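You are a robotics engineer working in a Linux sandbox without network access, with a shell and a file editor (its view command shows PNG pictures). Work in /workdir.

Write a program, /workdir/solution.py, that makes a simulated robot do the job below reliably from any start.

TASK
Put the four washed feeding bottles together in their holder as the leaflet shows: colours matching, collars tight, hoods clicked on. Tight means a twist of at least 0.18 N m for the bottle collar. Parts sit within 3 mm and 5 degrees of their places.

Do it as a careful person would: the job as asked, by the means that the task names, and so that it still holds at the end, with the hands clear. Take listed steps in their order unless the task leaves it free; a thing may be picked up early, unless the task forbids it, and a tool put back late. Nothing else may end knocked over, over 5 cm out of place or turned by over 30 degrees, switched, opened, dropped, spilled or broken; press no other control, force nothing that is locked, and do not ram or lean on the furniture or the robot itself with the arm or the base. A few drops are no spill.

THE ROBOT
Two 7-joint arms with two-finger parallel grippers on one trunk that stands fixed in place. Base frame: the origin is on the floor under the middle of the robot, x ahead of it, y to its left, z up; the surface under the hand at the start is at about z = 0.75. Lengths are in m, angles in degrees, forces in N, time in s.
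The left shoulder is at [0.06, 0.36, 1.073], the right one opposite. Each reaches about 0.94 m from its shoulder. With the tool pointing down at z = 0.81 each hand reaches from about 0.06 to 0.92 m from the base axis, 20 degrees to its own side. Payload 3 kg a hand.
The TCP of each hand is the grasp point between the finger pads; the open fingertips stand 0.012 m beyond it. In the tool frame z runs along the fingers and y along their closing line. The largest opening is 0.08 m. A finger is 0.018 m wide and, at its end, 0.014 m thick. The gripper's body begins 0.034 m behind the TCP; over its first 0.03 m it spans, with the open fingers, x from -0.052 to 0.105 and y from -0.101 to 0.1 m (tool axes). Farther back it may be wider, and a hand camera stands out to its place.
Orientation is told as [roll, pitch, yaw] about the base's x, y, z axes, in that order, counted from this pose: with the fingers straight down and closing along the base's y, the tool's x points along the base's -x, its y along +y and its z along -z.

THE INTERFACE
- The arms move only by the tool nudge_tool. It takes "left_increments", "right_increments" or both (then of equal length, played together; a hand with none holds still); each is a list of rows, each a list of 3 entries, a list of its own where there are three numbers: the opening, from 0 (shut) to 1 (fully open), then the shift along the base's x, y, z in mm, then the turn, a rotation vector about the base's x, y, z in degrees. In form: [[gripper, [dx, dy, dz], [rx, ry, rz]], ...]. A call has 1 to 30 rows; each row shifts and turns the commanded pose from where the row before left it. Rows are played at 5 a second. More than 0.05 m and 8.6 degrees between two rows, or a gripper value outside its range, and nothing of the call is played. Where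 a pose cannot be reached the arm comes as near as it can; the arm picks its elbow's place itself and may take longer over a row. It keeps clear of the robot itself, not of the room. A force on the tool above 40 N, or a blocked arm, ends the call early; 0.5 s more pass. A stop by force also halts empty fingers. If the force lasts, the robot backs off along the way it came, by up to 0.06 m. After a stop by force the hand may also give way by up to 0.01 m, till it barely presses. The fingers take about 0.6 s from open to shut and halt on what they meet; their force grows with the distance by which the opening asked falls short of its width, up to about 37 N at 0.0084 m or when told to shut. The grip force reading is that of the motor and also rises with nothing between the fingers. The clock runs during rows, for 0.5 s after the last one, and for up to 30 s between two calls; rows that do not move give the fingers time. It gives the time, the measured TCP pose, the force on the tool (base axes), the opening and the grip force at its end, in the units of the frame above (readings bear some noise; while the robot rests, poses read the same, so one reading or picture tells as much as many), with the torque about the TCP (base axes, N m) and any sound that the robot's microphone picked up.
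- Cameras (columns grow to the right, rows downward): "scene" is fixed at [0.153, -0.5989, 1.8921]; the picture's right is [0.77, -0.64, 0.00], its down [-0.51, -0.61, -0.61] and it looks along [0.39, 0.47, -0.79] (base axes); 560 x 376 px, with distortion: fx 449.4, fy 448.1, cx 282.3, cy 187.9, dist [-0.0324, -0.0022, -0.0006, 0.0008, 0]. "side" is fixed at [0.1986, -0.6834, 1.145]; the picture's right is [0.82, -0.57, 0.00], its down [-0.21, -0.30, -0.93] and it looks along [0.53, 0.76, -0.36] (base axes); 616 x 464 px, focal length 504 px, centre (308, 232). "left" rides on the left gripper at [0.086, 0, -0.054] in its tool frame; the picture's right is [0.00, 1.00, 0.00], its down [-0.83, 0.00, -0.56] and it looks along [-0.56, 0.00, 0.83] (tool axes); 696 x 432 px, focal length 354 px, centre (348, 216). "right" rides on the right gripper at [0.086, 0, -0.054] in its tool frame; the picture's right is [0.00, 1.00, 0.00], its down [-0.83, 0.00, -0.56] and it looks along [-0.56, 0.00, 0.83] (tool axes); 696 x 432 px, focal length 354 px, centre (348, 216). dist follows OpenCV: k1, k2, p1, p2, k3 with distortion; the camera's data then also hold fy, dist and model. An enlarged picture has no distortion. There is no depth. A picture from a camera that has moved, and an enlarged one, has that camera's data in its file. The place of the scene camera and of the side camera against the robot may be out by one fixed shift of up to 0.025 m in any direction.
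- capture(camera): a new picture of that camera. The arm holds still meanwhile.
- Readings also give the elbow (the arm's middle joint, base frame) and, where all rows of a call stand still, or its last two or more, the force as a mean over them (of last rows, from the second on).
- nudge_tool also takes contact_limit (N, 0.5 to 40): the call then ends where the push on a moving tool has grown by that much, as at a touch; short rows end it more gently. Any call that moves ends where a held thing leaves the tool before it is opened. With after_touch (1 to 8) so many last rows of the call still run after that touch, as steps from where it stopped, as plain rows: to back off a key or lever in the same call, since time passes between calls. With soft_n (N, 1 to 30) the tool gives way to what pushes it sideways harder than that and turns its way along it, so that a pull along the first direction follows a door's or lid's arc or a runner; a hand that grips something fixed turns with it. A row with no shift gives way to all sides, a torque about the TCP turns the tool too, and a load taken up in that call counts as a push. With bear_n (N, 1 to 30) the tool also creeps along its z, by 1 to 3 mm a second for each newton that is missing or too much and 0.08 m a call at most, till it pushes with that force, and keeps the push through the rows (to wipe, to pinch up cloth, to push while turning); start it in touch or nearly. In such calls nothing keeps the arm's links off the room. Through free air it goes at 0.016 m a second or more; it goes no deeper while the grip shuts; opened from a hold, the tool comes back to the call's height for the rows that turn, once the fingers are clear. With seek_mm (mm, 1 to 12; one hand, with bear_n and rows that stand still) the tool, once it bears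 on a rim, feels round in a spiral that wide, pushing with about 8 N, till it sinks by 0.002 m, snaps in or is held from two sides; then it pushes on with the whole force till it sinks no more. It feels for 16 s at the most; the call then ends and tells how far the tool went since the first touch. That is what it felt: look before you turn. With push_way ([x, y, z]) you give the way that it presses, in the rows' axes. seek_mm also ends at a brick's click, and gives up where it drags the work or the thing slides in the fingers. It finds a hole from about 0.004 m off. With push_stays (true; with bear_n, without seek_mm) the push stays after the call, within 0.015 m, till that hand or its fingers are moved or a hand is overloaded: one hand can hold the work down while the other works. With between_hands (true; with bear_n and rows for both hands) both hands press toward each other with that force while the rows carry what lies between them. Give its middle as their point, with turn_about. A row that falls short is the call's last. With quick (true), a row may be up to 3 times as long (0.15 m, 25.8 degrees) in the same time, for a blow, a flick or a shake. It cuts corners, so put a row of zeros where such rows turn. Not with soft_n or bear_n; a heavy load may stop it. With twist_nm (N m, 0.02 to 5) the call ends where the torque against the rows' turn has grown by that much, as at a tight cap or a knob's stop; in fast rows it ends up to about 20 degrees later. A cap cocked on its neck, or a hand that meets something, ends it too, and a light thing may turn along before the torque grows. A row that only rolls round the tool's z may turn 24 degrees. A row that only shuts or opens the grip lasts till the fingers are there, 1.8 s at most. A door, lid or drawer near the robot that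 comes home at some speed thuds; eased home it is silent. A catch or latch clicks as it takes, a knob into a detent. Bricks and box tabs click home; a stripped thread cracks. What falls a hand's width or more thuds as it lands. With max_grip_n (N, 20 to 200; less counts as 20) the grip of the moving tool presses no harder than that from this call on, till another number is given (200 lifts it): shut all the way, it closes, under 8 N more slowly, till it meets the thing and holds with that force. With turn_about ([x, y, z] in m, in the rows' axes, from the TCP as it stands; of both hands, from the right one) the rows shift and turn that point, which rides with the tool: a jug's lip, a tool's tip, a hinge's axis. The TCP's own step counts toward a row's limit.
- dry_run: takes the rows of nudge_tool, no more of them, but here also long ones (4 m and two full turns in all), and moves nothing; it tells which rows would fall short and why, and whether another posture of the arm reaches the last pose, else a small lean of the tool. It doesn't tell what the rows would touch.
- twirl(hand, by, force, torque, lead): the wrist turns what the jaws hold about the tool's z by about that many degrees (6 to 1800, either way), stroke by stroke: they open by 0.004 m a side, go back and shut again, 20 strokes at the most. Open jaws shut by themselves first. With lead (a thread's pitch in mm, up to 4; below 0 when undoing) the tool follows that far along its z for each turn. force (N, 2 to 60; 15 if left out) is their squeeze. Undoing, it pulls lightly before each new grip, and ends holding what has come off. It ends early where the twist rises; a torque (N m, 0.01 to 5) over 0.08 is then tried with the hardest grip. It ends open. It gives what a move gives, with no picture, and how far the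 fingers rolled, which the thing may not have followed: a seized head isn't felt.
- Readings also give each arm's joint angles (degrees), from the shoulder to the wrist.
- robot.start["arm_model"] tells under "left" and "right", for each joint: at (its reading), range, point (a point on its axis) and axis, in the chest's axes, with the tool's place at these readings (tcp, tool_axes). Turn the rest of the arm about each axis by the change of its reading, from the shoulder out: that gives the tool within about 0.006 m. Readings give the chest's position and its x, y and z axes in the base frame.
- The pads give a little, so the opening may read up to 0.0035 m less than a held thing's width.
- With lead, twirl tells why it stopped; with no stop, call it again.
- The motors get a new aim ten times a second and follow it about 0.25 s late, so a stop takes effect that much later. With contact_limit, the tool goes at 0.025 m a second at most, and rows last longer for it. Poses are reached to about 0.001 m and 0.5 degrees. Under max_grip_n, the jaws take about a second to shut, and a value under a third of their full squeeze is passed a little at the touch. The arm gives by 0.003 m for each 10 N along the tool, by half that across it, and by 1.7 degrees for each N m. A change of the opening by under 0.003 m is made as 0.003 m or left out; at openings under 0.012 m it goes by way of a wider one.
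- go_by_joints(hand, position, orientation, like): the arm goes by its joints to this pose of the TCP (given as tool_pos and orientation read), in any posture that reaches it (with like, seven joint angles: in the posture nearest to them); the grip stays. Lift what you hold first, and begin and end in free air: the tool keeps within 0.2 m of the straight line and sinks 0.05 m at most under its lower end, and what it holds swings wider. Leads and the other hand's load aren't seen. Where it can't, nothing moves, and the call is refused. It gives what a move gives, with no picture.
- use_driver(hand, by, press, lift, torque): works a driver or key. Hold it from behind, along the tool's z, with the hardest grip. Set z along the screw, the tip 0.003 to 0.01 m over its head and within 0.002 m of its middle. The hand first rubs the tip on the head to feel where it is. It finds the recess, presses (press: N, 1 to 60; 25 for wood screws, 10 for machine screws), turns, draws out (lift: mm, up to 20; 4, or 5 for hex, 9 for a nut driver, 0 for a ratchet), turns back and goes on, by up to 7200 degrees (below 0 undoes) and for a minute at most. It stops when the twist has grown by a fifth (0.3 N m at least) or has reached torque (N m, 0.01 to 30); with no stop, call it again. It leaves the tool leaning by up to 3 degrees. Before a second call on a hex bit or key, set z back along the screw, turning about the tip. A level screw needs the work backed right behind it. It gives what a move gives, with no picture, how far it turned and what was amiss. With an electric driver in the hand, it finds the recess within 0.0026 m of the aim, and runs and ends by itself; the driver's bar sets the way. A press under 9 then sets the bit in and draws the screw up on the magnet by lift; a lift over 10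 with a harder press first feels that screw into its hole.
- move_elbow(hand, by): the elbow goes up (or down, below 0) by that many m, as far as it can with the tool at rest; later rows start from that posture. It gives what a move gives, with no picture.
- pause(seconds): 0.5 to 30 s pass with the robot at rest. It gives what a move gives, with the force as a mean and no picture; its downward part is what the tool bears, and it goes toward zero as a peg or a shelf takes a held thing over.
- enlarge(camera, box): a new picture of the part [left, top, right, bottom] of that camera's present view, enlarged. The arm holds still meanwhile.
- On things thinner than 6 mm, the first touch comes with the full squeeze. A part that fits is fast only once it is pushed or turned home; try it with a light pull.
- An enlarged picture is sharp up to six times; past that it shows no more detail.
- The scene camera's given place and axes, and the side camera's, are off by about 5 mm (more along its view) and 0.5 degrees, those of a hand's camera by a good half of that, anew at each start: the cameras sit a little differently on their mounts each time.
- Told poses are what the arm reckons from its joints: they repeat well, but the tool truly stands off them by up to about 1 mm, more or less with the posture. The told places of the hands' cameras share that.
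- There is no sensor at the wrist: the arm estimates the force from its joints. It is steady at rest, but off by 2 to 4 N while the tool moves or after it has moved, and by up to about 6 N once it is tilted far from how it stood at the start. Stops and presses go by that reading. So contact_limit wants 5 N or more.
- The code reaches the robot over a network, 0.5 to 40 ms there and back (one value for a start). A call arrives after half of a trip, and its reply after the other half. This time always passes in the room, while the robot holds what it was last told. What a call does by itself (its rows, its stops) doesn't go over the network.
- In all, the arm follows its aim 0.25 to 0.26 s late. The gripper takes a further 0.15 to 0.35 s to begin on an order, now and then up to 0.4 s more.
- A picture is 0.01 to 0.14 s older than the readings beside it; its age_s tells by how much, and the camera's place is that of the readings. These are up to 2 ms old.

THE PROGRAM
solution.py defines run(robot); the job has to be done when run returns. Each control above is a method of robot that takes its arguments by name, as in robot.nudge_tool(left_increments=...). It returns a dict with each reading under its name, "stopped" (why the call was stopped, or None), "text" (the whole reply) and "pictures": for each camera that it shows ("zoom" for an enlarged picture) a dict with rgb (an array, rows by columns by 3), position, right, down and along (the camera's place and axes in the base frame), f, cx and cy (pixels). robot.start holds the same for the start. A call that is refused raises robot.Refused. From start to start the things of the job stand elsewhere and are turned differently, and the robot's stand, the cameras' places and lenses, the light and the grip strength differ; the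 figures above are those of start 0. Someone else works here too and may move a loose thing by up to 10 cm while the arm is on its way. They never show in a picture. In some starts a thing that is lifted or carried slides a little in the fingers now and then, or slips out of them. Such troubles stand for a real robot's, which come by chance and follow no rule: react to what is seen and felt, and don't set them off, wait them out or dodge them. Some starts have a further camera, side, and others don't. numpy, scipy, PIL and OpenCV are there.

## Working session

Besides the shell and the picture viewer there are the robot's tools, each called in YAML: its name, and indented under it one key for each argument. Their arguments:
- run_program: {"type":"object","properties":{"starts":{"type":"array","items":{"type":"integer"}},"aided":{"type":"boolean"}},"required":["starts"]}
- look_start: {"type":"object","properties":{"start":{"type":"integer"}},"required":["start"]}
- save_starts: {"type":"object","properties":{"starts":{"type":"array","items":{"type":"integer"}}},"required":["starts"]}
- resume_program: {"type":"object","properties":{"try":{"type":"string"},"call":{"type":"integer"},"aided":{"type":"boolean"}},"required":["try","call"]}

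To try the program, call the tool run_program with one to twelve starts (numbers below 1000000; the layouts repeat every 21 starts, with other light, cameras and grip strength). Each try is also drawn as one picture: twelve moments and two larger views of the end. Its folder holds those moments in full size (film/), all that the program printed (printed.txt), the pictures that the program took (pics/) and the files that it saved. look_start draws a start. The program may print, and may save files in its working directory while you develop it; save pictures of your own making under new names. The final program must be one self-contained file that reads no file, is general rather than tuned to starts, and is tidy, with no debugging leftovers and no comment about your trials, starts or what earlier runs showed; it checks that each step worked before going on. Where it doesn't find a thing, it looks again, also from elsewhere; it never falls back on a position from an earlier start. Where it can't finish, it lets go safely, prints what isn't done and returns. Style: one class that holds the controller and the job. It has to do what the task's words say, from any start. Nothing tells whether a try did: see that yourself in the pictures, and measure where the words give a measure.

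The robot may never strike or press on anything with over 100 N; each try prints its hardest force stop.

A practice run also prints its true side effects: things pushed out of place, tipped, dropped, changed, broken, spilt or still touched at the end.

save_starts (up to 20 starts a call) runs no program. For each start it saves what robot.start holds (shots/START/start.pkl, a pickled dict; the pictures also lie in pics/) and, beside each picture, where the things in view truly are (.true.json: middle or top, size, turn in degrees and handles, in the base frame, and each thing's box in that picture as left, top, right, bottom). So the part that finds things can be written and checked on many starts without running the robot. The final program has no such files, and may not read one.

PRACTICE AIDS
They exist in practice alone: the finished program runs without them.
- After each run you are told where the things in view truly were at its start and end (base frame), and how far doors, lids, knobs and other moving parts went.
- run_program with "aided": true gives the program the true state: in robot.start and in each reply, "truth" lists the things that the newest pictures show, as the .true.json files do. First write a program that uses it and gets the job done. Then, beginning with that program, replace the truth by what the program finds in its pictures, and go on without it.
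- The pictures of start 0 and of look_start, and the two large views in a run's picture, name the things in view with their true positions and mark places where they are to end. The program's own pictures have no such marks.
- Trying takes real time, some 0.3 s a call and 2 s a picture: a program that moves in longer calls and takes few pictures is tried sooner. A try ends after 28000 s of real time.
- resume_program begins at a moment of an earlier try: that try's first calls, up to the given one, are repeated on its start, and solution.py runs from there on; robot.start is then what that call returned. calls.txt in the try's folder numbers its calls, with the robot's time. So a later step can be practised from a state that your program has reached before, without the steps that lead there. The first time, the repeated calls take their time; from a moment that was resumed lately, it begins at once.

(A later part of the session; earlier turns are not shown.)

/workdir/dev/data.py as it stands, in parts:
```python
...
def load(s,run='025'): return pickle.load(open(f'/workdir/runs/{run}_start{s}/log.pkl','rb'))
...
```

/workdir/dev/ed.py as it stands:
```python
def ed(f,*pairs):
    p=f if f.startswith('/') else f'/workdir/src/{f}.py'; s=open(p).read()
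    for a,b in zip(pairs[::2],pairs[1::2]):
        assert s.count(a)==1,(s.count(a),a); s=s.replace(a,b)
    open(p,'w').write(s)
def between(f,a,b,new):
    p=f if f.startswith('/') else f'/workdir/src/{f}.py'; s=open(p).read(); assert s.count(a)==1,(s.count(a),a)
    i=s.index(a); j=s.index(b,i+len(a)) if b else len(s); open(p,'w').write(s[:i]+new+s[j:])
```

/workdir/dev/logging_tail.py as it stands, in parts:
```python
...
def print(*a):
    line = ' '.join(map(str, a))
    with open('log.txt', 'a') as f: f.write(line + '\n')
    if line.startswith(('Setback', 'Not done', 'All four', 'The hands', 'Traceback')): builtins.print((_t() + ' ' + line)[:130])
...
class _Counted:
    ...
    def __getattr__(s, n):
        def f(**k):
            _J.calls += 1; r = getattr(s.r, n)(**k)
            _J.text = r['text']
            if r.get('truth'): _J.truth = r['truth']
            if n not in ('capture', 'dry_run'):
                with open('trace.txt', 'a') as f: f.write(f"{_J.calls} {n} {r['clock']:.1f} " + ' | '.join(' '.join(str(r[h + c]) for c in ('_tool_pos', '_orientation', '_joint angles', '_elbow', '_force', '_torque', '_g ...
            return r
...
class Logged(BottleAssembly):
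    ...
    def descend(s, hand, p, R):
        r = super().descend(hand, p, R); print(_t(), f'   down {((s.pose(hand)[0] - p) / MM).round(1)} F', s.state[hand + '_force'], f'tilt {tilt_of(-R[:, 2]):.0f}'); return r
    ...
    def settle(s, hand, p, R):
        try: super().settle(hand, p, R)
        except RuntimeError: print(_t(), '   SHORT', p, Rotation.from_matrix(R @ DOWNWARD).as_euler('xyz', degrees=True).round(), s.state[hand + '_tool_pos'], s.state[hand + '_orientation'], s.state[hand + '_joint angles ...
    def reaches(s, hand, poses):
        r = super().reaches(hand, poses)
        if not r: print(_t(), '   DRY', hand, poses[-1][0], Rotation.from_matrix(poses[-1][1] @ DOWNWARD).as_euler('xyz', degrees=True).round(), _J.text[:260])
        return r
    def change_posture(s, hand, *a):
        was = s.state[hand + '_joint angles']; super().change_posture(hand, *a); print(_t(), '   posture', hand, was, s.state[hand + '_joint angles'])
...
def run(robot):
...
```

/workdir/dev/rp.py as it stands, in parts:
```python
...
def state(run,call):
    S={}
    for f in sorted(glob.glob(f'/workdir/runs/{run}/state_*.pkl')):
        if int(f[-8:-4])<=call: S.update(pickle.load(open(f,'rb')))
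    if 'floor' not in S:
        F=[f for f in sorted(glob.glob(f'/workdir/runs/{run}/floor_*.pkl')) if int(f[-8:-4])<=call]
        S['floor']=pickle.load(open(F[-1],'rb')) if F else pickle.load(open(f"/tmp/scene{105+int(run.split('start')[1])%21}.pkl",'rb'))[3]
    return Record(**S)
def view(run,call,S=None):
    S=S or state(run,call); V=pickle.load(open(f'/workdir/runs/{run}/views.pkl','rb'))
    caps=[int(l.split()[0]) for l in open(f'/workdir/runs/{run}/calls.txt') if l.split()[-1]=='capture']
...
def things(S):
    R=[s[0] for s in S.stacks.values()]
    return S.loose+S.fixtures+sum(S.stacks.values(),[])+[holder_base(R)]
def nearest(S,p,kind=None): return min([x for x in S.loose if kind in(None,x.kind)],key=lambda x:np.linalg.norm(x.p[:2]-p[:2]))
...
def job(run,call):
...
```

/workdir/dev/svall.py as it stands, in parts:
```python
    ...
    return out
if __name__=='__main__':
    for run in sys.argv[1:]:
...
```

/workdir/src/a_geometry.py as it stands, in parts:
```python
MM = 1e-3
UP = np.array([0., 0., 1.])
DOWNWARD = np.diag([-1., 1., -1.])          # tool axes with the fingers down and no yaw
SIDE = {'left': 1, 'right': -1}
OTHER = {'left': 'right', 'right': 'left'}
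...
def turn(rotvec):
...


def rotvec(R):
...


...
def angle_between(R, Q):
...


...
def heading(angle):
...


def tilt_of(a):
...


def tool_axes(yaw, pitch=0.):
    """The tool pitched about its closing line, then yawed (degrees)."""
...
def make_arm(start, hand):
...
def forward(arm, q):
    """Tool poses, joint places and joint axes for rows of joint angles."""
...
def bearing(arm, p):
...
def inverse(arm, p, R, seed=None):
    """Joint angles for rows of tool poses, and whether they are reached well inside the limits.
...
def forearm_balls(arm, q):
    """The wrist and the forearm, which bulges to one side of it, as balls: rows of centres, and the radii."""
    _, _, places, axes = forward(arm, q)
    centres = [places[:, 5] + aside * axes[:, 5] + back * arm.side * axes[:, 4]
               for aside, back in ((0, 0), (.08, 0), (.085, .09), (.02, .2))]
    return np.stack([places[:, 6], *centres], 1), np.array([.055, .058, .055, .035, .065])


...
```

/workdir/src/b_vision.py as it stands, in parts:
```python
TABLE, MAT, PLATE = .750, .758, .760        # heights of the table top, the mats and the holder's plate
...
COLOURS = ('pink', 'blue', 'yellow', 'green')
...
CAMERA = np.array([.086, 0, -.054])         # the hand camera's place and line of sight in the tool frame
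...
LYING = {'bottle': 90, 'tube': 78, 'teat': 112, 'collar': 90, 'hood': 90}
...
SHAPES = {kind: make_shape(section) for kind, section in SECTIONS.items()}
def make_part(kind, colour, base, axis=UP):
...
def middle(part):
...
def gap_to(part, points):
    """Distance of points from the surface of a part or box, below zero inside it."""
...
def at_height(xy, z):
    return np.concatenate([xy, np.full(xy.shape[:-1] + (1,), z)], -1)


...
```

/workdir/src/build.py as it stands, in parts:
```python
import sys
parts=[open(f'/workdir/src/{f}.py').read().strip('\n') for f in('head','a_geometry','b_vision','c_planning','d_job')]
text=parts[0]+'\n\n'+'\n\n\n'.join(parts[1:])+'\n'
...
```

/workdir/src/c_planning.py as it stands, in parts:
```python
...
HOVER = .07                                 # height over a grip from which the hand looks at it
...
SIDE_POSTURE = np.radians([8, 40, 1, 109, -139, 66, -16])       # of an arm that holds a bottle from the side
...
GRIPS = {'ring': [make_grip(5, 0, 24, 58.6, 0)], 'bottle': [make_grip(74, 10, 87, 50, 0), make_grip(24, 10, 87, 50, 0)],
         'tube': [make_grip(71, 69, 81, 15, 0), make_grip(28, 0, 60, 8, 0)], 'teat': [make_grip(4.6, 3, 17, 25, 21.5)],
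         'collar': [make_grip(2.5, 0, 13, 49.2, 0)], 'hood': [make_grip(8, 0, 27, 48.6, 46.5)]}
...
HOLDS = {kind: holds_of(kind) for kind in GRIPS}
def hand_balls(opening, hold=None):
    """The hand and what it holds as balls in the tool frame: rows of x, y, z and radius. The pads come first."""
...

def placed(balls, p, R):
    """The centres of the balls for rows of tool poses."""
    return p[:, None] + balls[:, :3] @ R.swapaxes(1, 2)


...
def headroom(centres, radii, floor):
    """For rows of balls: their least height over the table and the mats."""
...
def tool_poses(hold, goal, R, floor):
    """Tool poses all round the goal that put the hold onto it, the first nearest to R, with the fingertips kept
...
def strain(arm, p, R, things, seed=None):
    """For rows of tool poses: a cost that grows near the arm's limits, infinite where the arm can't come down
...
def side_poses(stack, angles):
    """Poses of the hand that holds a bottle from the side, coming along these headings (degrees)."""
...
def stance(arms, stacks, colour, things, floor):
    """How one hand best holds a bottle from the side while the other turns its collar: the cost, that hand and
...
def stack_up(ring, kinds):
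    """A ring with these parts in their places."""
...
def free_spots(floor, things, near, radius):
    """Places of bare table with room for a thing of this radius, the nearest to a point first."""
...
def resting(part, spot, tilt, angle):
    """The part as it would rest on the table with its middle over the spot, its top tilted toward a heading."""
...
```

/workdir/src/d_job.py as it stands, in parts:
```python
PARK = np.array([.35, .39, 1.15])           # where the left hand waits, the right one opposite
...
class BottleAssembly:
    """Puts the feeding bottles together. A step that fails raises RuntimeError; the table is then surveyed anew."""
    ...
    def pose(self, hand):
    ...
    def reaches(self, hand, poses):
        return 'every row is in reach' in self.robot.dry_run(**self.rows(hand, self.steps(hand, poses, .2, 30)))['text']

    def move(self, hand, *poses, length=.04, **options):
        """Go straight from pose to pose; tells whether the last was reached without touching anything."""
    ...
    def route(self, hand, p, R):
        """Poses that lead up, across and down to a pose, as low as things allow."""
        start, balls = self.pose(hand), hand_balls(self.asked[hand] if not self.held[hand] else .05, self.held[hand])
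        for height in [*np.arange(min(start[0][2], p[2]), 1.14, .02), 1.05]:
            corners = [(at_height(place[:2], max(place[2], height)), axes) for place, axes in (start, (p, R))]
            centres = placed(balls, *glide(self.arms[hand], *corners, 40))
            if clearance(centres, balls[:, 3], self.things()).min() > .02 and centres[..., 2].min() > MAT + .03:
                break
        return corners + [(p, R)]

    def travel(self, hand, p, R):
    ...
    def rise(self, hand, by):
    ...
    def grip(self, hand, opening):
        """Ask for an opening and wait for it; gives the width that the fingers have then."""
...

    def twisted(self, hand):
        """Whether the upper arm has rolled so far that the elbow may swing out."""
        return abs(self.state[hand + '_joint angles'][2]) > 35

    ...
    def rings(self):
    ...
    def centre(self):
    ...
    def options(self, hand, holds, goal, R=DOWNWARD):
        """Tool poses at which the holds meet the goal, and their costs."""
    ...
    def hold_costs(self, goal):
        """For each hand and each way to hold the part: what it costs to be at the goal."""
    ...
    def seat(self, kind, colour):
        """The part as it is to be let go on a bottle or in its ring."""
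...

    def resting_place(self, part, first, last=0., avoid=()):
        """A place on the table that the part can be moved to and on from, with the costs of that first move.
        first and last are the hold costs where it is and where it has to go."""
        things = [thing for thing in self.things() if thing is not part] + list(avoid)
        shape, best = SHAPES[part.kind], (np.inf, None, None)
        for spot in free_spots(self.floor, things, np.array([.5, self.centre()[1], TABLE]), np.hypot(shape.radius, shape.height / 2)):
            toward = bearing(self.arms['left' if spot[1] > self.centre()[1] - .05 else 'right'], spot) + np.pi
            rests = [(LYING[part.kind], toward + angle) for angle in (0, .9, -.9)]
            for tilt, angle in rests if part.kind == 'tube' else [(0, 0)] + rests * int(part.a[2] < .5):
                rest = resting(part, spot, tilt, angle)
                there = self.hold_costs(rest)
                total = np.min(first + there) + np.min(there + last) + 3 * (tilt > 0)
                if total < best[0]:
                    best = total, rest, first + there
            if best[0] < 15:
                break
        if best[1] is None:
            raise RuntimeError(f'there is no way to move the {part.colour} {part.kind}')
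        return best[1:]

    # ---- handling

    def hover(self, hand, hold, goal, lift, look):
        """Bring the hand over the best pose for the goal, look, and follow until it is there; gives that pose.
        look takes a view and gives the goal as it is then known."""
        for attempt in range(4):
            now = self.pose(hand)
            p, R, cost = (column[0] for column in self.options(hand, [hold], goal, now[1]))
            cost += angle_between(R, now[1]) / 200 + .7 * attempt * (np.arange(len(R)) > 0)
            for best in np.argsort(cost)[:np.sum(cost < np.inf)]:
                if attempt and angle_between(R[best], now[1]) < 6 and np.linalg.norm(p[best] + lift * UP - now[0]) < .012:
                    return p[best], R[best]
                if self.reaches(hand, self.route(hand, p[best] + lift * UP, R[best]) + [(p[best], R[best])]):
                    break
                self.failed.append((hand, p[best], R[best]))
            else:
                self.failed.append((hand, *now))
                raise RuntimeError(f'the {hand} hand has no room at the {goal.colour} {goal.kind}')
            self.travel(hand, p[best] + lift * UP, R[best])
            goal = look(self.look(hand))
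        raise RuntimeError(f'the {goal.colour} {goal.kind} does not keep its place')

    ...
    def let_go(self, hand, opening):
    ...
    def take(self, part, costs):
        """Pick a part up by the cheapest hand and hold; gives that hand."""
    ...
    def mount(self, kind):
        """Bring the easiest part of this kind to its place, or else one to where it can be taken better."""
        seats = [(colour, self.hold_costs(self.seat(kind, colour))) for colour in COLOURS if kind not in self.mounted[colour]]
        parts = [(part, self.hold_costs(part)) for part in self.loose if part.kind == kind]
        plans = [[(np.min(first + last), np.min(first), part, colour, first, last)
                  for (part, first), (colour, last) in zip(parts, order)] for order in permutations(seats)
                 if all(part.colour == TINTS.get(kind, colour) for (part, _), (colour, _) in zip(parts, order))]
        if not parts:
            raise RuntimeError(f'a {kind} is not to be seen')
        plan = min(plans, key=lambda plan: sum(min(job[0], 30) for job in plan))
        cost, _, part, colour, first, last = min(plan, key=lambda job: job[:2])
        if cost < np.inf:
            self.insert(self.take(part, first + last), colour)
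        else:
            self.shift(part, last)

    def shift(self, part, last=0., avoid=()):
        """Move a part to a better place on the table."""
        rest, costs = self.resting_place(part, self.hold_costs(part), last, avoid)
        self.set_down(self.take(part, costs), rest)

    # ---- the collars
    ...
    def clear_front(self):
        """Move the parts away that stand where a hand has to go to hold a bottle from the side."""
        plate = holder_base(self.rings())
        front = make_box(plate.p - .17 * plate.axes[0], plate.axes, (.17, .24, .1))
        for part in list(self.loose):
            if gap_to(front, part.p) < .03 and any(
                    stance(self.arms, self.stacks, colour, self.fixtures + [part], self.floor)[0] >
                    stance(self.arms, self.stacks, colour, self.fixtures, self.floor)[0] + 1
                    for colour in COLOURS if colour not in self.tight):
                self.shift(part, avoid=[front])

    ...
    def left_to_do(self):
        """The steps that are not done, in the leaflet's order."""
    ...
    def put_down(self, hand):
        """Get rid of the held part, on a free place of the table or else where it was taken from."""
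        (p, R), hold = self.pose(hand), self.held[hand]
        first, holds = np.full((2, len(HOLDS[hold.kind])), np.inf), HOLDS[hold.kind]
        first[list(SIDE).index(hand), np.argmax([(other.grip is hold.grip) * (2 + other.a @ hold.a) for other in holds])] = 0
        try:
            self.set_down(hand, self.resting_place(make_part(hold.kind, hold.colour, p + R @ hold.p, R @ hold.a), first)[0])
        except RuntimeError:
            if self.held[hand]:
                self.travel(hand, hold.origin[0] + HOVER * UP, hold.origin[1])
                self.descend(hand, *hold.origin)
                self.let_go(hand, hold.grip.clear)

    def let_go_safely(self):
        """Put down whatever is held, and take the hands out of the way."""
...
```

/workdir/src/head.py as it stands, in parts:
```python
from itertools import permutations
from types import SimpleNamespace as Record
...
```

View /tmp/b.png

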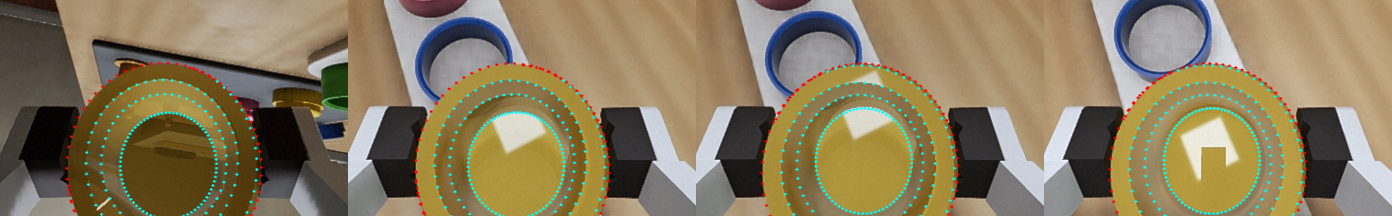

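```bash
cd /workdir; cat > /tmp/e.py <<'E'
from ed import *
ed('c_planning','''def placed(balls''','''def wrist_balls():
    """Balls in the tool frame round all places where the wrist may be."""
    return np.c_[.12 * heading(np.radians(np.arange(0, 360, 30))) - .207 * UP, np.full(12, .055)]


def placed(balls''')
ed('d_job','''        start, balls = self.pose(hand), hand_balls(self.asked[hand] if not self.held[hand] else .05, self.held[hand])
''','''        start, hold = self.pose(hand), self.held[hand]
        balls = np.vstack([hand_balls(hold.grip.width if hold else self.asked[hand], hold), wrist_balls()])
''',
'''    def twisted(self, hand):''','''    def line_up(self, hand, p, R):
        """Go high over a slanting pose, and change the arm's posture there if it would not come down well."""
        arm = self.arms[hand]
        self.move(hand, *self.route(hand, p + .2 * UP, R))
        posture = np.radians(self.state[hand + '_joint angles']) + np.eye(7)[0] * arm.side * bearing(arm, p)
        now, best = (strain(arm, p[None], R[None], self.things(), seed)[0] for seed in (posture, None))
        if now > best + 1:
            self.change_posture(hand, *self.pose(hand))

    def twisted(self, hand):''',
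'''                if self.reaches(hand, self.route(''','''                if tilt_of(-R[best][:, 2]) > 20 and (not attempt or angle_between(R[best], now[1]) > 10):
                    self.line_up(hand, p[best], R[best])
                if self.reaches(hand, self.route(''',
'''        seats = [(colour, self.hold_costs(self.seat(kind, colour))) for colour in COLOURS if kind not in self.mounted[colour]]
''','''        weak = [np.inf if hold.tips else 0 for hold in HOLDS[kind]]
        seats = [(colour, self.hold_costs(self.seat(kind, colour)) + weak) for colour in COLOURS if kind not in self.mounted[colour]]
''')
E
./py /tmp/e.py
cat > dev/sim.py <<'E'
"""offline plan simulator: kinematic robot, perfect vision"""
from rp import *
import time,traceback,rp
RUNS={0:'031_start210',1:'032_start232',2:'031_start212',3:'032_start234',4:'032_start235',5:'032_start236',6:'032_start237',7:'032_start238',8:'032_start239',9:'032_start240',15:'032_start246'}
RUNS.update({L:f'031_start{210+L}' for L in (10,11,12,13,14,16,17,18,19,20)})
class Refused(Exception): pass
def follow(arm,q,p,R):
    q=q[None].copy(); low,high=(arm.limits+np.radians([2,-2])).T; low[3]=np.radians(29)
    for _ in range(25):
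        t,now,places,axes=forward(arm,q); miss=np.c_[p-t,.2*rotvec(R@now.swapaxes(1,2))]
        if np.linalg.norm(miss)<2e-4: break
        J=np.concatenate([np.cross(axes,t[:,None]-places),.2*axes],2)*np.array([1,1,.8,1,1,1,1])[:,None]
        step=np.array([1,1,.8,1,1,1,1])*(J@np.linalg.solve(J.swapaxes(1,2)@J+1e-4*np.eye(6),miss[...,None]))[...,0]
        q=np.clip(q+step/np.maximum(1,np.abs(step).max()/.2),low,high)
    return q[0],np.linalg.norm(miss)
class Fake:
    Refused=Refused
    def __init__(s,start):
        s.start=start; s.arms={h:make_arm(start,h) for h in SIDE}; s.clock=0; s.n=0; s.w={h:.08 for h in SIDE}; s.width={h:0 for h in SIDE}
        s.T={h:(PARK*[1,SIDE[h],1],tool_axes(0)) for h in SIDE}; s.q={h:inverse(s.arms[h],s.T[h][0][None],s.T[h][1][None])[0][0] for h in SIDE}; s.notes={}
        s.start=dict(start,**s.reply())
    def reply(s):
        r=dict(stopped=None,clock=s.clock,text='',heard='snap')
        for h in SIDE: r.update({h+'_tool_pos':s.T[h][0].tolist(),h+'_orientation':Rotation.from_matrix(s.T[h][1]@DOWNWARD).as_euler('xyz',degrees=True).tolist(),h+'_joint angles':np.degrees(s.q[h]).tolist(),h+'_gripper_width':s.w[h],h+'_grasp_force':30})
        return r
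    def note(s,key,v):
        key=(s.job.doing,)+key
        if v<s.notes.get(key,0): s.notes[key]=v
    def watch(s,h):
        j=s.job; p,R=s.T[h]; B=hand_balls(s.w[h],j.held[h]); n=len(hand_balls(0)); C=placed(B,p[None],R[None])[0]; F,r=forearm_balls(s.arms[h],s.q[h][None]); F=F[0]
        for t in j.things():
            g=gap_to(t,C)-B[:,3]; name=t.kind if t.kind!='box' else 'box%.0f'%(t.half[0]*1e3)
            own=t.kind!='box' and np.linalg.norm((middle(t)-p)[:2])<.06 or t.kind=='box' and t.half[2]<.006
            if not own:
                s.note((h,'hand',name),g[:n].min())
                if len(g)>n and j.doing[1]=='far': s.note((h,'held',name),g[n:].min())
            s.note((h,'forearm',name),(gap_to(t,F)-r).min())
        if F[:,0].max()>j.centre()[0]-.22: s.note((h,'forearm','table'),(F[:,2]-r).min()-TABLE)
        o=OTHER[h]; B2=hand_balls(s.w[o]); C2=placed(B2,s.T[o][0][None],s.T[o][1][None])[0]; F2,_=forearm_balls(s.arms[o],s.q[o][None])
        A=np.r_[np.c_[C,B[:,3]],np.c_[F,r]]; A2=np.r_[np.c_[C2,B2[:,3]],np.c_[F2[0],r]]
        s.note((h,'other arm'),(np.linalg.norm(A[:,None,:3]-A2[:,:3],axis=2)-A[:,3:]-A2[:,3]).min()-.005)
    def nudge_tool(s,dry=False,**k):
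        h=[h for h in SIDE if h+'_increments' in k][0]; rows=k[h+'_increments']; (p,R),q=s.T[h],s.q[h]; worst=0
        assert len(rows)<=30,len(rows)
        for g,d,r in rows:
            if not dry: assert np.linalg.norm(d)<=50 and (np.linalg.norm(r)<=8.6),(d,r)
            p,R=p+np.array(d)*MM,turn(np.radians(r))@R
            moving=np.any(d) or np.any(r)
            if moving: q,miss=follow(s.arms[h],q,p,R); worst=max(worst,miss)
            if not dry:
                s.T[h],s.q[h]=(p,R),q; s.w[h]=max(g*.08,s.width[h] if g*.08<s.width[h] else 0)
                if moving: s.watch(h); s.note((h,'short'),.004-miss)
        if dry: return dict(text='every row is in reach' if worst<.003 else 'short')
        if worst>.003:
            t,now,_,_=forward(s.arms[h],q[None]); s.T[h]=t[0],now[0]
        s.clock+=len(rows)/5+.5; s.n+=1; return s.reply()
    def dry_run(s,**k): return s.nudge_tool(dry=True,**k)
    def go_by_joints(s,hand,position,orientation,like):
        p,R=np.array(position),Rotation.from_euler('xyz',orientation,degrees=True).as_matrix()@DOWNWARD
        q,miss=follow(s.arms[hand],np.radians(like),p,R); q0=s.q[hand]
        if miss>.003: raise Refused(f'go_by_joints {position}')
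        for f in np.linspace(0,1,12):
            s.q[hand]=q0+f*(q-q0); t,now,_,_=forward(s.arms[hand],s.q[hand][None]); s.T[hand]=t[0],now[0]; s.watch(hand)
        s.T[hand]=p,R; s.clock+=4; s.n+=1; s.job.say('J'); return s.reply()
def _refine(part,*a,**k): part.quality=.8
G=BottleAssembly.run.__globals__; G['refine']=_refine
class Sim(BottleAssembly):
    def __init__(s,L):
        robot=Fake(pickle.load(open(f'/workdir/shots/{L}/start.pkl','rb'))); super().__init__(robot); robot.job=s
        S=pickle.load(open(f'/tmp/sv_{RUNS[L]}.pkl','rb'))
        for k in 'stacks','loose','fixtures','blocks','floor': setattr(s,k,S[k])
        s.doing=('start','far'); s.out=[]; s.tours=1
    def say(s,t): s.out.append(t)
    def survey(s): s.tours+=1
    def look(s,h): s.robot.clock+=.7; return Record(tool=s.pose(h),opening=s.robot.w[h])
    def follow_holder(s,*a,**k): return True
    def follow_stack(s,c,*a,**k): k=s.stacks[c]; return k[len(k)>1].p
    def check_held(s,hand,view):
        (p,R),hold=view.tool,s.held[hand]; return make_part(hold.kind,hold.colour,p+R@hold.p,R@hold.a)
    def check_seated(s,*a): pass
    def twist(s,h): return True
    def hover(s,hand,hold,goal,lift,look):
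        s.doing=(s.doing[0],'far'); p,R=super().hover(hand,hold,goal,lift,look); s.doing=(s.doing[0],'near')
        c=s.options(hand,[hold],goal,R)[2][0][0]; s.say(f'{tilt_of(-R[:,2]):.0f}°c{c:.1f}'); return p,R
    def close_on(s,hand,hold,part):
        s.robot.width[hand]=hold.grip.width; s.doing=(f'{part.kind}/{part.colour}','far')
        s.say(f"| {hand[0].upper()}:{part.colour[:2]}{'' if part.a[2]>.9 else '(%.0f)'%tilt_of(part.a)}{'*' if hold.grip is not GRIPS[part.kind][0] or hold.tips else ''}"); super().close_on(hand,hold,part)
    def set_down(s,hand,rest): s.say(f'RELAY({rest.p[0]:.2f},{rest.p[1]:.2f})'); super().set_down(hand,rest)
    def insert(s,hand,c): s.say('>'+c[:2]); super().insert(hand,c)
    def run_down(s,c): s.doing=('run_down/'+c,'near'); s.robot.width=dict.fromkeys(SIDE,.05); super().run_down(c)
    def tighten(s):
        s.doing=('tighten%d'%len(s.tight),'near'); s.robot.width=dict.fromkeys(SIDE,.05); was=set(s.tight); 
        st={c:stance(s.arms,s.stacks,c,s.loose+s.fixtures,s.floor) for c in COLOURS}
        super().tighten(); c=(s.tight-was).pop(); s.say(f'| {c[:2]} by {st[c][1]} c{st[c][0]:.1f}')
    def make_room(s):
        c=s.centre(); r=s.rings()[0].p-s.rings()[3].p; super().make_room(); r2=s.rings()[0].p-s.rings()[3].p
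        if np.any(r!=r2): s.say(f'ROOM {((s.centre()-c)/MM).round()[:2]} {np.degrees(np.arctan2(r[0],r[1])-np.arctan2(r2[0],r2[1])):.0f}')
    def next_step(s):
        step=s.left_to_do()[0][0]
        if step!=getattr(s,'step',None): s.step=step; s.say('\n  '+step)
        try: super().next_step()
        except (RuntimeError,Refused) as e: s.say(f'!!! {e}'); s.errors=getattr(s,'errors',0)+1; assert s.errors<3,'gave up'; raise
G['print']=lambda *a: None
if __name__=='__main__':
    for L in map(int,sys.argv[1:]):
        t=time.process_time(); j=Sim(L)
        try: j.run()
        except Exception as e: j.say(traceback.format_exc() if 'gave up' not in str(e) else 'GAVE UP')
        print(f'L{L} left {len(j.left_to_do())} robot {j.robot.clock:.0f}s calls {j.robot.n} cpu {time.process_time()-t:.0f}',' '.join(j.out))
        print('  NOTES',[(k[0][0],k[0][1],*k[1:],round(v/MM)) for k,v in j.robot.notes.items() if v<-.0015],flush=True)
E
(./py dev/sim.py 0 1 > /tmp/o1 2>&1 & ./py dev/sim.py 2 4 > /tmp/o2 2>&1; wait); cat /tmp/o1 /tmp/o2
```

```text
L0 left 9 robot 723s calls 363 cpu 71 
  bottle | L:bl 0°c1.0 >bl 0°c1.0 | L:ye 0°c1.0 >ye 0°c1.0 | L:pi 0°c1.0 >pi 0°c1.0 | L:gr 0°c1.0 >gr 0°c1.0 
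  tube | L:wh(79) 34°c2.2 >ye 45°c2.6 | L:wh(78) 48°c3.7 >bl 30°c2.5 | L:wh(78) 33°c2.2 >pi 45°c4.9 | L:wh(79) 24°c4.2 >gr J 75°c9.8 
  teat | L:am 1°c1.5 >bl 0°c1.4 | R:am 0°c1.4 >gr 0°c1.4 | L:am 8°c1.4 >pi 15°c1.5 | R:am J 16°c1.6 >ye 15°c1.5 
  collar | R:gr 0°c1.0 >gr 0°c1.1 | L:pi J 1°c1.4 >pi 0°c1.0 | R:ye J 6°c1.2 >ye 15°c1.3 !!! there is no way to move the blue collar J !!! there is no way to move the blue collar !!! there is no way to move the blue collar GAVE UP
  NOTES [('tube/white', 'far', 'left', 'short', -111), ('teat/amber', 'far', 'right', 'hand', 'box1000', -7), ('run_down/green', 'near', 'right', 'hand', 'box1000', -7), ('run_down/yellow', 'near', 'right', 'hand', 'box1000', -7)]
L1 left 8 robot 802s calls 407 cpu 58 
  bottle | L:ye 0°c1.0 >ye 0°c1.0 | L:pi 0°c1.0 >pi 0°c1.0 | L:gr 0°c1.3 >gr 0°c1.0 | L:bl 15°c1.4 >bl 15°c1.1 
  tube | L:wh 0°c1.4 >bl 0°c1.4 | L:wh(78) 33°c2.2 >ye 45°c2.6 | L:wh(71) 41°c2.4 >pi 30°c2.5 | L:wh(79) J 28°c6.3 >gr J 75°c9.8 
  teat | R:am J 1°c1.4 >ye 0°c1.4 | R:am 0°c1.4 >bl 0°c1.4 | R:am 0°c1.6 >gr 0°c1.4 | R:am 1°c1.5 >pi 0°c2.0 
  collar | R:bl 0°c1.1 >bl 0°c1.1 | R:gr J 1°c1.3 >gr 0°c1.0 | R:ye 1°c1.4 >ye 0°c1.1 | R:pi 0°c1.2 >pi 0°c1.7 
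  tightening !!! there is no room to hold the pink bottle J !!! there is no room to hold the pink bottle !!! there is no room to hold the pink bottle GAVE UP
  NOTES [('tube/white', 'far', 'left', 'short', -348)]
L2 left 8 robot 865s calls 428 cpu 58 
  bottle | L:pi 0°c1.0 >pi 0°c1.0 | L:gr 0°c1.0 >gr 0°c1.0 | L:bl 0°c1.1 >bl 0°c1.0 | L:ye(52) 24°c2.4 >ye !!! the left hand has no room at the yellow bottle RELAY(0.56,0.12) 75°c9.5 | L:ye 0°c1.0 >ye 0°c1.0 
  tube | L:wh 15°c1.6 >bl 15°c1.5 | L:wh(79) 34°c2.2 >pi 45°c2.6 | L:wh(79) 19°c1.7 >ye 60°c3.6 | R:wh(78) 38°c4.6 >gr 45°c2.7 
  teat | L:am 1°c1.4 >pi 0°c1.4 | R:am 2°c1.4 >gr 0°c1.4 | R:am 10°c1.5 >ye 15°c1.6 | R:am 15°c1.6 >bl 15°c2.5 
  collar | R:gr 0°c1.0 >gr 0°c1.1 | R:ye J 15°c1.2 >ye 15°c1.2 J | L:pi J 1°c1.6 >pi 0°c1.0 | R:bl J 30°c1.9 >bl 30°c3.2 
  tightening !!! there is no room to hold the pink bottle J !!! there is no room to hold the pink bottle GAVE UP
  NOTES [('teat/amber', 'far', 'right', 'hand', 'box1000', -2), ('run_down/green', 'near', 'right', 'hand', 'box1000', -2), ('collar/yellow', 'far', 'right', 'forearm', 'box1000', -4), ('run_down/yellow', 'near', 'right', 'hand', 'box1000', -2), ('run_down/blue', 'near', 'right', 'hand', 'box1000', -2)]
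L4 left 8 robot 870s calls 432 cpu 70 
  bottle | L:ye 0°c1.0 >ye 0°c1.0 | L:gr 0°c1.0 >gr 0°c1.0 | L:pi 15°c1.4 >pi 15°c1.2 | L:bl 15°c1.5 >bl 15°c1.1 
  tube | L:wh(86) 56°c3.5 >ye 30°c2.5 | L:wh(78) J 34°c2.1 >gr 45°c4.9 | L:wh(78) !!! the left hand has no room at the white tube | L:wh(78) J 24°c3.8 >pi 60°c3.7 | L:wh(78) 30°c2.7 RELAY(0.47,-0.02) 27°c1.7 | L:wh(78) 48°c2.9 >bl 30°c2.5 
  teat | R:am 1°c1.5 >bl 0°c1.4 | R:am 15°c1.5 >ye 15°c1.6 | R:am 1°c1.7 >pi 0°c1.8 | R:am 15°c2.3 >gr 15°c1.5 
  collar | R:bl 1°c1.0 >bl 0°c1.0 | R:gr J 1°c1.0 >gr 0°c1.1 | R:pi 1°c1.1 >pi 0°c1.5 | R:ye J 15°c1.5 >ye 15°c1.1 
  tightening J !!! there is no room to hold the pink bottle J !!! there is no room to hold the pink bottle GAVE UP
  NOTES []
```

```bash
cd /workdir; cat > /tmp/t6.py <<'E'
from sim import *
np.set_printoptions(precision=3,suppress=True,linewidth=160)
j=Sim(1); st={c:stack_up(k[0],('bottle','teat')) for c,k in j.stacks.items()}
for c in 'pink','green':
  for h in SIDE:
    p,R=side_poses(st[c],np.array([0.])); q,ok=inverse(j.arms[h],p,R,SIDE_POSTURE); C,r=forearm_balls(j.arms[h],q)
    print(c,h,p[0],ok,np.degrees(q[0]).round(),'low',C[0,:,2]-r,'x',C[0,:,0],'y',C[0,:,1],'camera',(R[0]@CAMERA))
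E
./py /tmp/t6.py; grep -l "go_by_joints" dev/e*.py
```

```text
pink left [0.622 0.149 0.812] [ True] [  29.   38.    1.  131. -150.   78.   -6.] low [0.762 0.852 0.863 0.972 1.044] x [0.522 0.42  0.42  0.406 0.387] y [0.149 0.158 0.078 0.082 0.157] camera [-0.049  0.     0.089]
pink right [0.622 0.149 0.812] [ True] [  51.   57.    1.   90. -122.   68.  -28.] low [0.762 0.842 0.807 0.9   0.993] x [0.522 0.419 0.417 0.388 0.354] y [ 0.149  0.107  0.037 -0.008  0.001] camera [-0.049  0.     0.089]
green left [ 0.619 -0.086  0.812] [ True] [  48.   51.    1.  102. -127.   70.  -22.] low [0.762 0.846 0.879 0.981 1.025] x [0.519 0.416 0.418 0.392 0.359] y [-0.086 -0.053 -0.127 -0.1   -0.001] camera [-0.049  0.     0.089]
green right [ 0.619 -0.086  0.812] [ True] [  35.   40.    1.  126. -143.   76.   -9.] low [0.762 0.852 0.842 0.949 1.035] x [0.519 0.417 0.416 0.399 0.378] y [-0.086 -0.1   -0.179 -0.197 -0.15 ] camera [-0.049  0.     0.089]
16-Hood: squashes (.0438 at 37N), slides home at ~8 N (base .8755), real click at 18-20 N (bear_n), reply key "heard": "snap", 1.2 mm lower. Ring pitch .078
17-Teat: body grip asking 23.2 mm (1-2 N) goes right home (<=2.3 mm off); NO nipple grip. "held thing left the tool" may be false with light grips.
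dev/e11.py
dev/e13.py
```

```bash
cd /workdir; cat > /tmp/e.py <<'E'
from ed import *
ed('a_geometry','np.array([.055, .058, .055, .035, .065])','np.array([.05, .058, .055, .035, .065])')
between('d_job','    def line_up(','    def twisted(','''    def line_up(self, hand, p, R):
        """Go high over a pose, in a posture from which the arm comes down to it; tells whether that worked."""
        arm, tops = self.arms[hand], at_height(np.tile(p[:2], (4, 1)), np.linspace(1.08, p[2] + .12, 4)[:, None])
        route = self.route(hand, at_height(p[:2], p[2] + .2), R)
        if self.reaches(hand, route):
            self.move(hand, *route)
            posture = np.radians(self.state[hand + '_joint angles']) + np.eye(7)[0] * arm.side * bearing(arm, p)
            now, best = (strain(arm, p[None], R[None], self.things(), seed)[0] for seed in (posture, None))
            if now <= best + 1 and self.reaches(hand, [(p, R)]):
                return True
        else:
            self.rise(hand, max(1.08 - self.pose(hand)[0][2], 0))
        self.change_posture(hand, tops[inverse(arm, tops, np.tile(R, (4, 1, 1)))[1].argmax()], R)
        return self.reaches(hand, [(p, R)])

''')
ed('d_job','''                if tilt_of(-R[best][:, 2]) > 20 and (not attempt or angle_between(R[best], now[1]) > 10):
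                    self.line_up(hand, p[best], R[best])
                if self.reaches(hand, self.route(hand, p[best] + lift * UP, R[best]) + [(p[best], R[best])]):
                    break
''','''                plain = tilt_of(-R[best][:, 2]) < 20 or attempt and angle_between(R[best], now[1]) < 10
                if (plain and self.reaches(hand, self.route(hand, p[best] + lift * UP, R[best]) + [(p[best], R[best])])
                        or self.line_up(hand, p[best], R[best])):
                    break
''')
between('d_job','    def resting_place(','    # ---- handling','''    def resting_place(self, part, first, last=0., avoid=()):
        """A place on the table that the part can be moved to and on from: the cost of both moves, the part as it
        rests there, and the hold costs of the first move. first and last are those where it is and has to go."""
        things = [thing for thing in self.things() if thing is not part] + list(avoid)
        shape, best = SHAPES[part.kind], (np.inf, None, None)
        for spot in free_spots(self.floor, things, np.array([.5, self.centre()[1], TABLE]), np.hypot(shape.radius, shape.height / 2)):
            toward = bearing(self.arms['left' if spot[1] > self.centre()[1] - .05 else 'right'], spot) + np.pi
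            rests = [(LYING[part.kind], toward + angle) for angle in (0, .9, -.9)]
            for tilt, angle in rests if part.kind == 'tube' else [(0, 0)] + rests * int(part.a[2] < .5):
                rest = resting(part, spot, tilt, angle)
                there = self.hold_costs(rest)
                total = np.min(first + there) + np.min(there + last) + 2 * (tilt > 0)
                if total < best[0]:
                    best = total, rest, first + there
            if best[0] < np.min(first) + 10:
                break
        return best

''')
ed('d_job','''        if cost < np.inf:
            self.insert(self.take(part, first + last), colour)
        else:
            self.shift(part, last)

    def shift(self, part, last=0., avoid=()):
        """Move a part to a better place on the table."""
        rest, costs = self.resting_place(part, self.hold_costs(part), last, avoid)
        self.set_down(self.take(part, costs), rest)
''','''        detour = self.resting_place(part, first, last) if cost > 10 else (np.inf,)
        if cost < detour[0]:
            self.insert(self.take(part, first + last), colour)
        else:
            self.shift(part, *detour)

    def shift(self, part, cost, rest, costs):
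        """Move a part to a resting place on the table."""
        if cost == np.inf:
            raise RuntimeError(f'there is no way to move the {part.colour} {part.kind}')
        self.set_down(self.take(part, costs), rest)
''',
"self.shift(part, avoid=[front])","self.shift(part, *self.resting_place(part, self.hold_costs(part), avoid=[front]))",
'''        try:
            self.set_down(hand, self.resting_place(make_part(hold.kind, hold.colour, p + R @ hold.p, R @ hold.a), first)[0])
        except RuntimeError:
            if self.held[hand]:
                self.travel(hand, hold.origin[0] + HOVER * UP, hold.origin[1])
                self.descend(hand, *hold.origin)
                self.let_go(hand, hold.grip.clear)
''','''        rest = self.resting_place(make_part(hold.kind, hold.colour, p + R @ hold.p, R @ hold.a), first)[1]
        with suppress(RuntimeError):
            if rest:
                self.set_down(hand, rest)
        if self.held[hand]:
            self.line_up(hand, *hold.origin)
            self.settle(hand, hold.origin[0] + .03 * UP, hold.origin[1])
            self.descend(hand, *hold.origin)
            self.let_go(hand, hold.grip.clear)
''')
ed('head','from itertools','from contextlib import suppress\nfrom itertools')
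ed('b_vision',"np.full(xy.shape[:-1] + (1,), z)], -1)","np.full(xy.shape[:-1] + (1,), z)], -1)")
E
./py /tmp/e.py; (./py dev/sim.py 0 1 > /tmp/o1 2>&1 & ./py dev/sim.py 2 4 > /tmp/o2 2>&1; wait); cat /tmp/o1 /tmp/o2
```

```text
L0 left 9 robot 767s calls 390 cpu 57 | L:bl 0°c2.1 ROOM [  0. -10.] 0 
  bottle | L:bl 0°c1.0 >bl 0°c1.0 | L:pi 0°c1.0 >pi 0°c1.0 | L:ye 0°c1.0 >ye 0°c1.0 | L:gr 0°c1.0 >gr 0°c1.0 
  tube | L:wh(79) 34°c2.2 >bl 45°c2.7 | L:wh(78) J 48°c3.6 >ye 30°c2.5 | L:wh(78) 34°c2.2 >pi 45°c4.9 | L:wh(79) 21°c3.0 RELAY(0.50,0.09) 10°c1.5 | L:wh(78) 34°c2.2 >gr 45°c2.7 
  teat | L:am 1°c1.5 >bl 0°c1.4 | R:am 0°c1.4 >gr 0°c1.4 | L:am 8°c1.4 >pi 15°c1.5 | R:am J 16°c1.6 >ye 15°c1.5 
  collar | R:gr 0°c1.0 >gr 0°c1.1 | R:ye J 6°c1.2 >ye 15°c1.2 | L:pi J 1°c1.4 >pi 0°c1.0 !!! there is no way to move the blue collar J !!! there is no way to move the blue collar !!! there is no way to move the blue collar GAVE UP
  NOTES [('teat/amber', 'far', 'right', 'hand', 'box1000', -7), ('run_down/green', 'near', 'right', 'hand', 'box1000', -7), ('run_down/yellow', 'near', 'right', 'hand', 'box1000', -7)]
L1 left 0 robot 1158s calls 587 cpu 59 | L:bl 0°c2.1 ROOM [  0. -10.] 0 
  bottle | L:ye 0°c1.0 >ye 0°c1.0 | L:pi 0°c1.0 >pi 0°c1.0 | L:gr 0°c1.3 >gr 0°c1.1 | L:bl 15°c1.3 >bl 15°c1.1 
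  tube | L:wh J 0°c1.4 >bl 0°c1.4 | L:wh(78) 33°c2.2 >ye 45°c2.6 | L:wh(71) 41°c2.4 >pi 30°c2.5 | L:wh(79) 33°c6.5 RELAY(0.54,0.03) 4°c1.3 | R:wh(78) 20°c1.7 >gr 60°c3.7 
  teat | R:am J 1°c1.4 >ye 0°c1.4 | R:am 0°c1.4 >bl 0°c1.4 | R:am 0°c1.6 >gr 0°c1.4 | R:am 1°c1.5 >pi 0°c1.9 
  collar | R:bl 0°c1.1 >bl 0°c1.1 | R:gr J 1°c1.3 >gr 0°c1.0 | R:ye 1°c1.4 >ye 0°c1.1 | R:pi 0°c1.2 >pi 0°c1.6 
  tightening J J | bl by right c1.2 | pi by right c1.7 J J | gr by left c1.2 | ye by left c1.2 
  hood J | R:bl 1°c1.0 >bl 0°c1.0 | R:ye 1°c1.0 >ye 0°c1.0 | R:pi 0°c1.2 >pi 0°c1.5 | R:gr 15°c1.4 >gr 30°c1.5
  NOTES [('tighten2', 'near', 'right', 'other arm', -14)]
L2 left 0 robot 1196s calls 586 cpu 62 | L:bl 0°c2.1 ROOM [  0. -10.] 4 
  bottle | L:pi 0°c1.0 >pi 0°c1.0 | L:gr 0°c1.0 >gr 0°c1.0 | L:bl 0°c1.1 >bl 0°c1.0 | L:ye(52) 23°c2.4 >ye 75°c10.2 
  tube | L:wh 15°c1.6 >pi 15°c1.6 | L:wh(79) J 34°c2.2 >bl 45°c2.6 | L:wh(79) 19°c1.7 >ye 60°c3.6 | R:wh(78) 38°c4.6 >gr 45°c2.7 
  teat | L:am 1°c1.4 >pi 0°c1.4 | R:am 2°c1.4 >gr 0°c1.4 | R:am 16°c1.6 >ye 15°c1.5 | L:am 11°c1.7 >bl 15°c1.5 
  collar | R:gr 0°c1.0 >gr 0°c1.1 | R:ye 15°c1.2 >ye J 15°c1.2 | L:pi J 1°c1.6 >pi 0°c1.0 | R:bl J 30°c1.9 >bl 30°c2.6 
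  tightening J J | ye by right c1.3 | bl by right c1.3 | pi by right c2.0 J J | gr by left c1.3 
  hood J | R:gr 1°c1.1 >gr 0°c1.0 | R:ye 1°c1.0 >ye 0°c1.2 | R:bl 7°c1.1 >bl 15°c1.9 | R:pi 26°c1.5 >pi J 45°c4.3
  NOTES [('teat/amber', 'far', 'right', 'hand', 'box1000', -2), ('teat/amber', 'far', 'right', 'forearm', 'box1000', -20), ('collar/green', 'far', 'right', 'forearm', 'box1000', -7), ('run_down/green', 'near', 'right', 'forearm', 'box1000', -70), ('run_down/green', 'near', 'right', 'hand', 'box1000', -2), ('collar/yellow', 'far', 'right', 'forearm', 'box1000', -72), ('collar/yellow', 'near', 'right', 'forearm', 'box1000', -68), ('run_down/yellow', 'near', 'right', 'hand', 'box1000', -2), ('run_down/blue', 'near', 'right', 'forearm', 'box1000', -10), ('run_down/blue', 'near', 'right', 'hand', 'box1000', -2), ('tighten0', 'near', 'right', 'hand', 'box1000', -2), ('tighten0', 'near', 'right', 'forearm', 'box1000', -10), ('tighten3', 'near', 'right', 'other arm', -14), ('tighten3', 'near', 'right', 'hand', 'box1000', -2), ('hood/pink', 'near', 'right', 'hand', 'box1000', -2)]
L4 left 0 robot 1175s calls 585 cpu 60 
  bottle | L:ye 0°c1.0 >ye 0°c1.0 | L:gr 0°c1.0 >gr 0°c1.0 | L:pi 15°c1.4 >pi 15°c1.2 | L:bl 15°c1.5 >bl 15°c1.1 
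  tube | L:wh(86) 56°c3.5 >ye 30°c2.5 | L:wh(78) J 34°c2.1 >gr 45°c4.9 | L:wh(78) !!! the left hand has no room at the white tube | L:wh(78) J 24°c3.8 >pi 60°c3.7 | L:wh(78) 30°c2.7 RELAY(0.47,-0.02) 27°c1.7 | L:wh(78) 48°c2.9 >bl 30°c2.5 
  teat | R:am 1°c1.5 >bl 0°c1.4 | R:am 15°c1.5 >ye 15°c1.6 | R:am 1°c1.7 >pi 0°c1.8 | R:am 15°c2.3 >gr 15°c1.5 
  collar | R:bl 1°c1.0 >bl 0°c1.0 | R:gr J 1°c1.0 >gr 0°c1.1 | R:pi 1°c1.1 >pi 0°c1.5 | R:ye J 15°c1.5 >ye 15°c1.1 
  tightening J J J | ye by left c1.2 | bl by left c1.2 | gr by left c1.2 J J | pi by right c1.3 
  hood J | R:ye 0°c1.0 >ye 0°c1.0 | R:bl 1°c1.0 >bl 0°c1.0 | R:pi 1°c1.0 >pi 0°c1.4 | R:gr 14°c1.3 >gr 15°c1.1
  NOTES [('tighten0', 'near', 'right', 'other arm', -11), ('tighten1', 'near', 'right', 'other arm', -29), ('tighten3', 'near', 'left', 'other arm', -53)]
```

```bash
cd /workdir; cat > /tmp/t6.py <<'E'
from sim import *
np.set_printoptions(precision=3,suppress=True,linewidth=160)
def name(t): return f'{t.kind}{t.p.round(2)}'
j=Sim(0); j.loose=[p for p in j.loose if p.kind=='hood' or p.p[0]>.93]; goal=j.loose[np.argmax([p.p[0] for p in j.loose])]; arm=j.arms['right']; others=[t for t in j.things() if t is not goal]
for h in HOLDS['collar']:
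    p,R,raised=tool_poses(h,goal,DOWNWARD,j.floor); q,ok=inverse(arm,p,R); C,r=forearm_balls(arm,q); B=hand_balls(h.grip.clear)
    for k in np.flatnonzero(ok&(tilt_of(-R[...,2])<70)):
        g=[(gap_to(t,C[k])-r).min() for t in others]
        print(h.a.round(2),h.tips,np.degrees(q[k]).round(),f'{min(g):.3f}',name(others[np.argmin(g)]),'low',(C[k,:,2]-r).min().round(3),'head',headroom(placed(B,p,R),B[:,3],j.floor)[k].round(3))
for L in 0,1:
    j=Sim(L); st={c:stack_up(k[0],('bottle','teat')) for c,k in j.stacks.items()}; print(L,[stance(j.arms,st,c,j.fixtures,j.floor) for c in COLOURS],[name(b) for b in j.blocks],j.rings()[0].p)
E
./py /tmp/t6.py
```

```text
[-0.71  0.   -0.71] False [  7.  86.  -4.  40. -11.   9.  19.] -0.006 hood[ 0.68 -0.25  0.76] low 0.781 head -0.022
[-0.71  0.   -0.71] False [  4.  86.   6.  39.  16.  11. -27.] 0.007 hood[ 0.76 -0.32  0.75] low 0.788 head -0.022
[-0.71  0.   -0.71] True [  8.  83.  -5.  46. -12.   6.  20.] -0.013 hood[ 0.68 -0.25  0.76] low 0.78 head -0.022
[-0.71  0.   -0.71] True [  4.  83.   7.  46.  18.   8. -30.] 0.009 hood[ 0.76 -0.32  0.75] low 0.788 head -0.022
[-0.71  0.   -0.71] True [  3.  84.   8.  39.  39.  20. -62.] 0.025 hood[ 0.76 -0.32  0.75] low 0.788 head -0.022
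[-0.71  0.   -0.71] True [  9.  83.  -8.  41. -36.  17.  58.] -0.021 hood[ 0.68 -0.25  0.76] low 0.777 head -0.022
[ 0.71  0.   -0.71] False [   7.   86.   -4.   40.  -11.    9. -161.] -0.006 hood[ 0.68 -0.25  0.76] low 0.781 head 0.003
[ 0.71  0.   -0.71] True [   9.   83.   -8.   41.  -36.   17. -122.] -0.021 hood[ 0.68 -0.25  0.76] low 0.777 head 0.003
[ 0.71  0.   -0.71] True [   8.   83.   -5.   46.  -12.    6. -160.] -0.013 hood[ 0.68 -0.25  0.76] low 0.78 head 0.003
0 [(inf, None, None), (np.float64(1.2787237841185408), 'right', np.float64(2.230445755125157)), (np.float64(1.249918173330109), 'right', np.float64(-3.769554244874843)), (np.float64(1.259982785242226), 'right', np.float64(-3.769554244874843))] ['box[0.74 0.37 0.79]', 'box[0.66 0.36 0.79]', 'box[0.58 0.35 0.79]', 'box[0.5  0.35 0.79]'] [0.672 0.252 0.76 ]
1 [(inf, None, None), (np.float64(1.2293505794805666), 'right', np.float64(-3.744543335999648)), (np.float64(1.2426977439763902), 'right', np.float64(-3.744543335999648)), (np.float64(1.2289285991137748), 'left', np.float64(5.255456664000352))] ['box[0.45 0.26 0.79]', 'box[0.53 0.25 0.79]', 'box[0.61 0.25 0.79]', 'box[0.69 0.24 0.79]'] [0.626 0.149 0.76 ]
```

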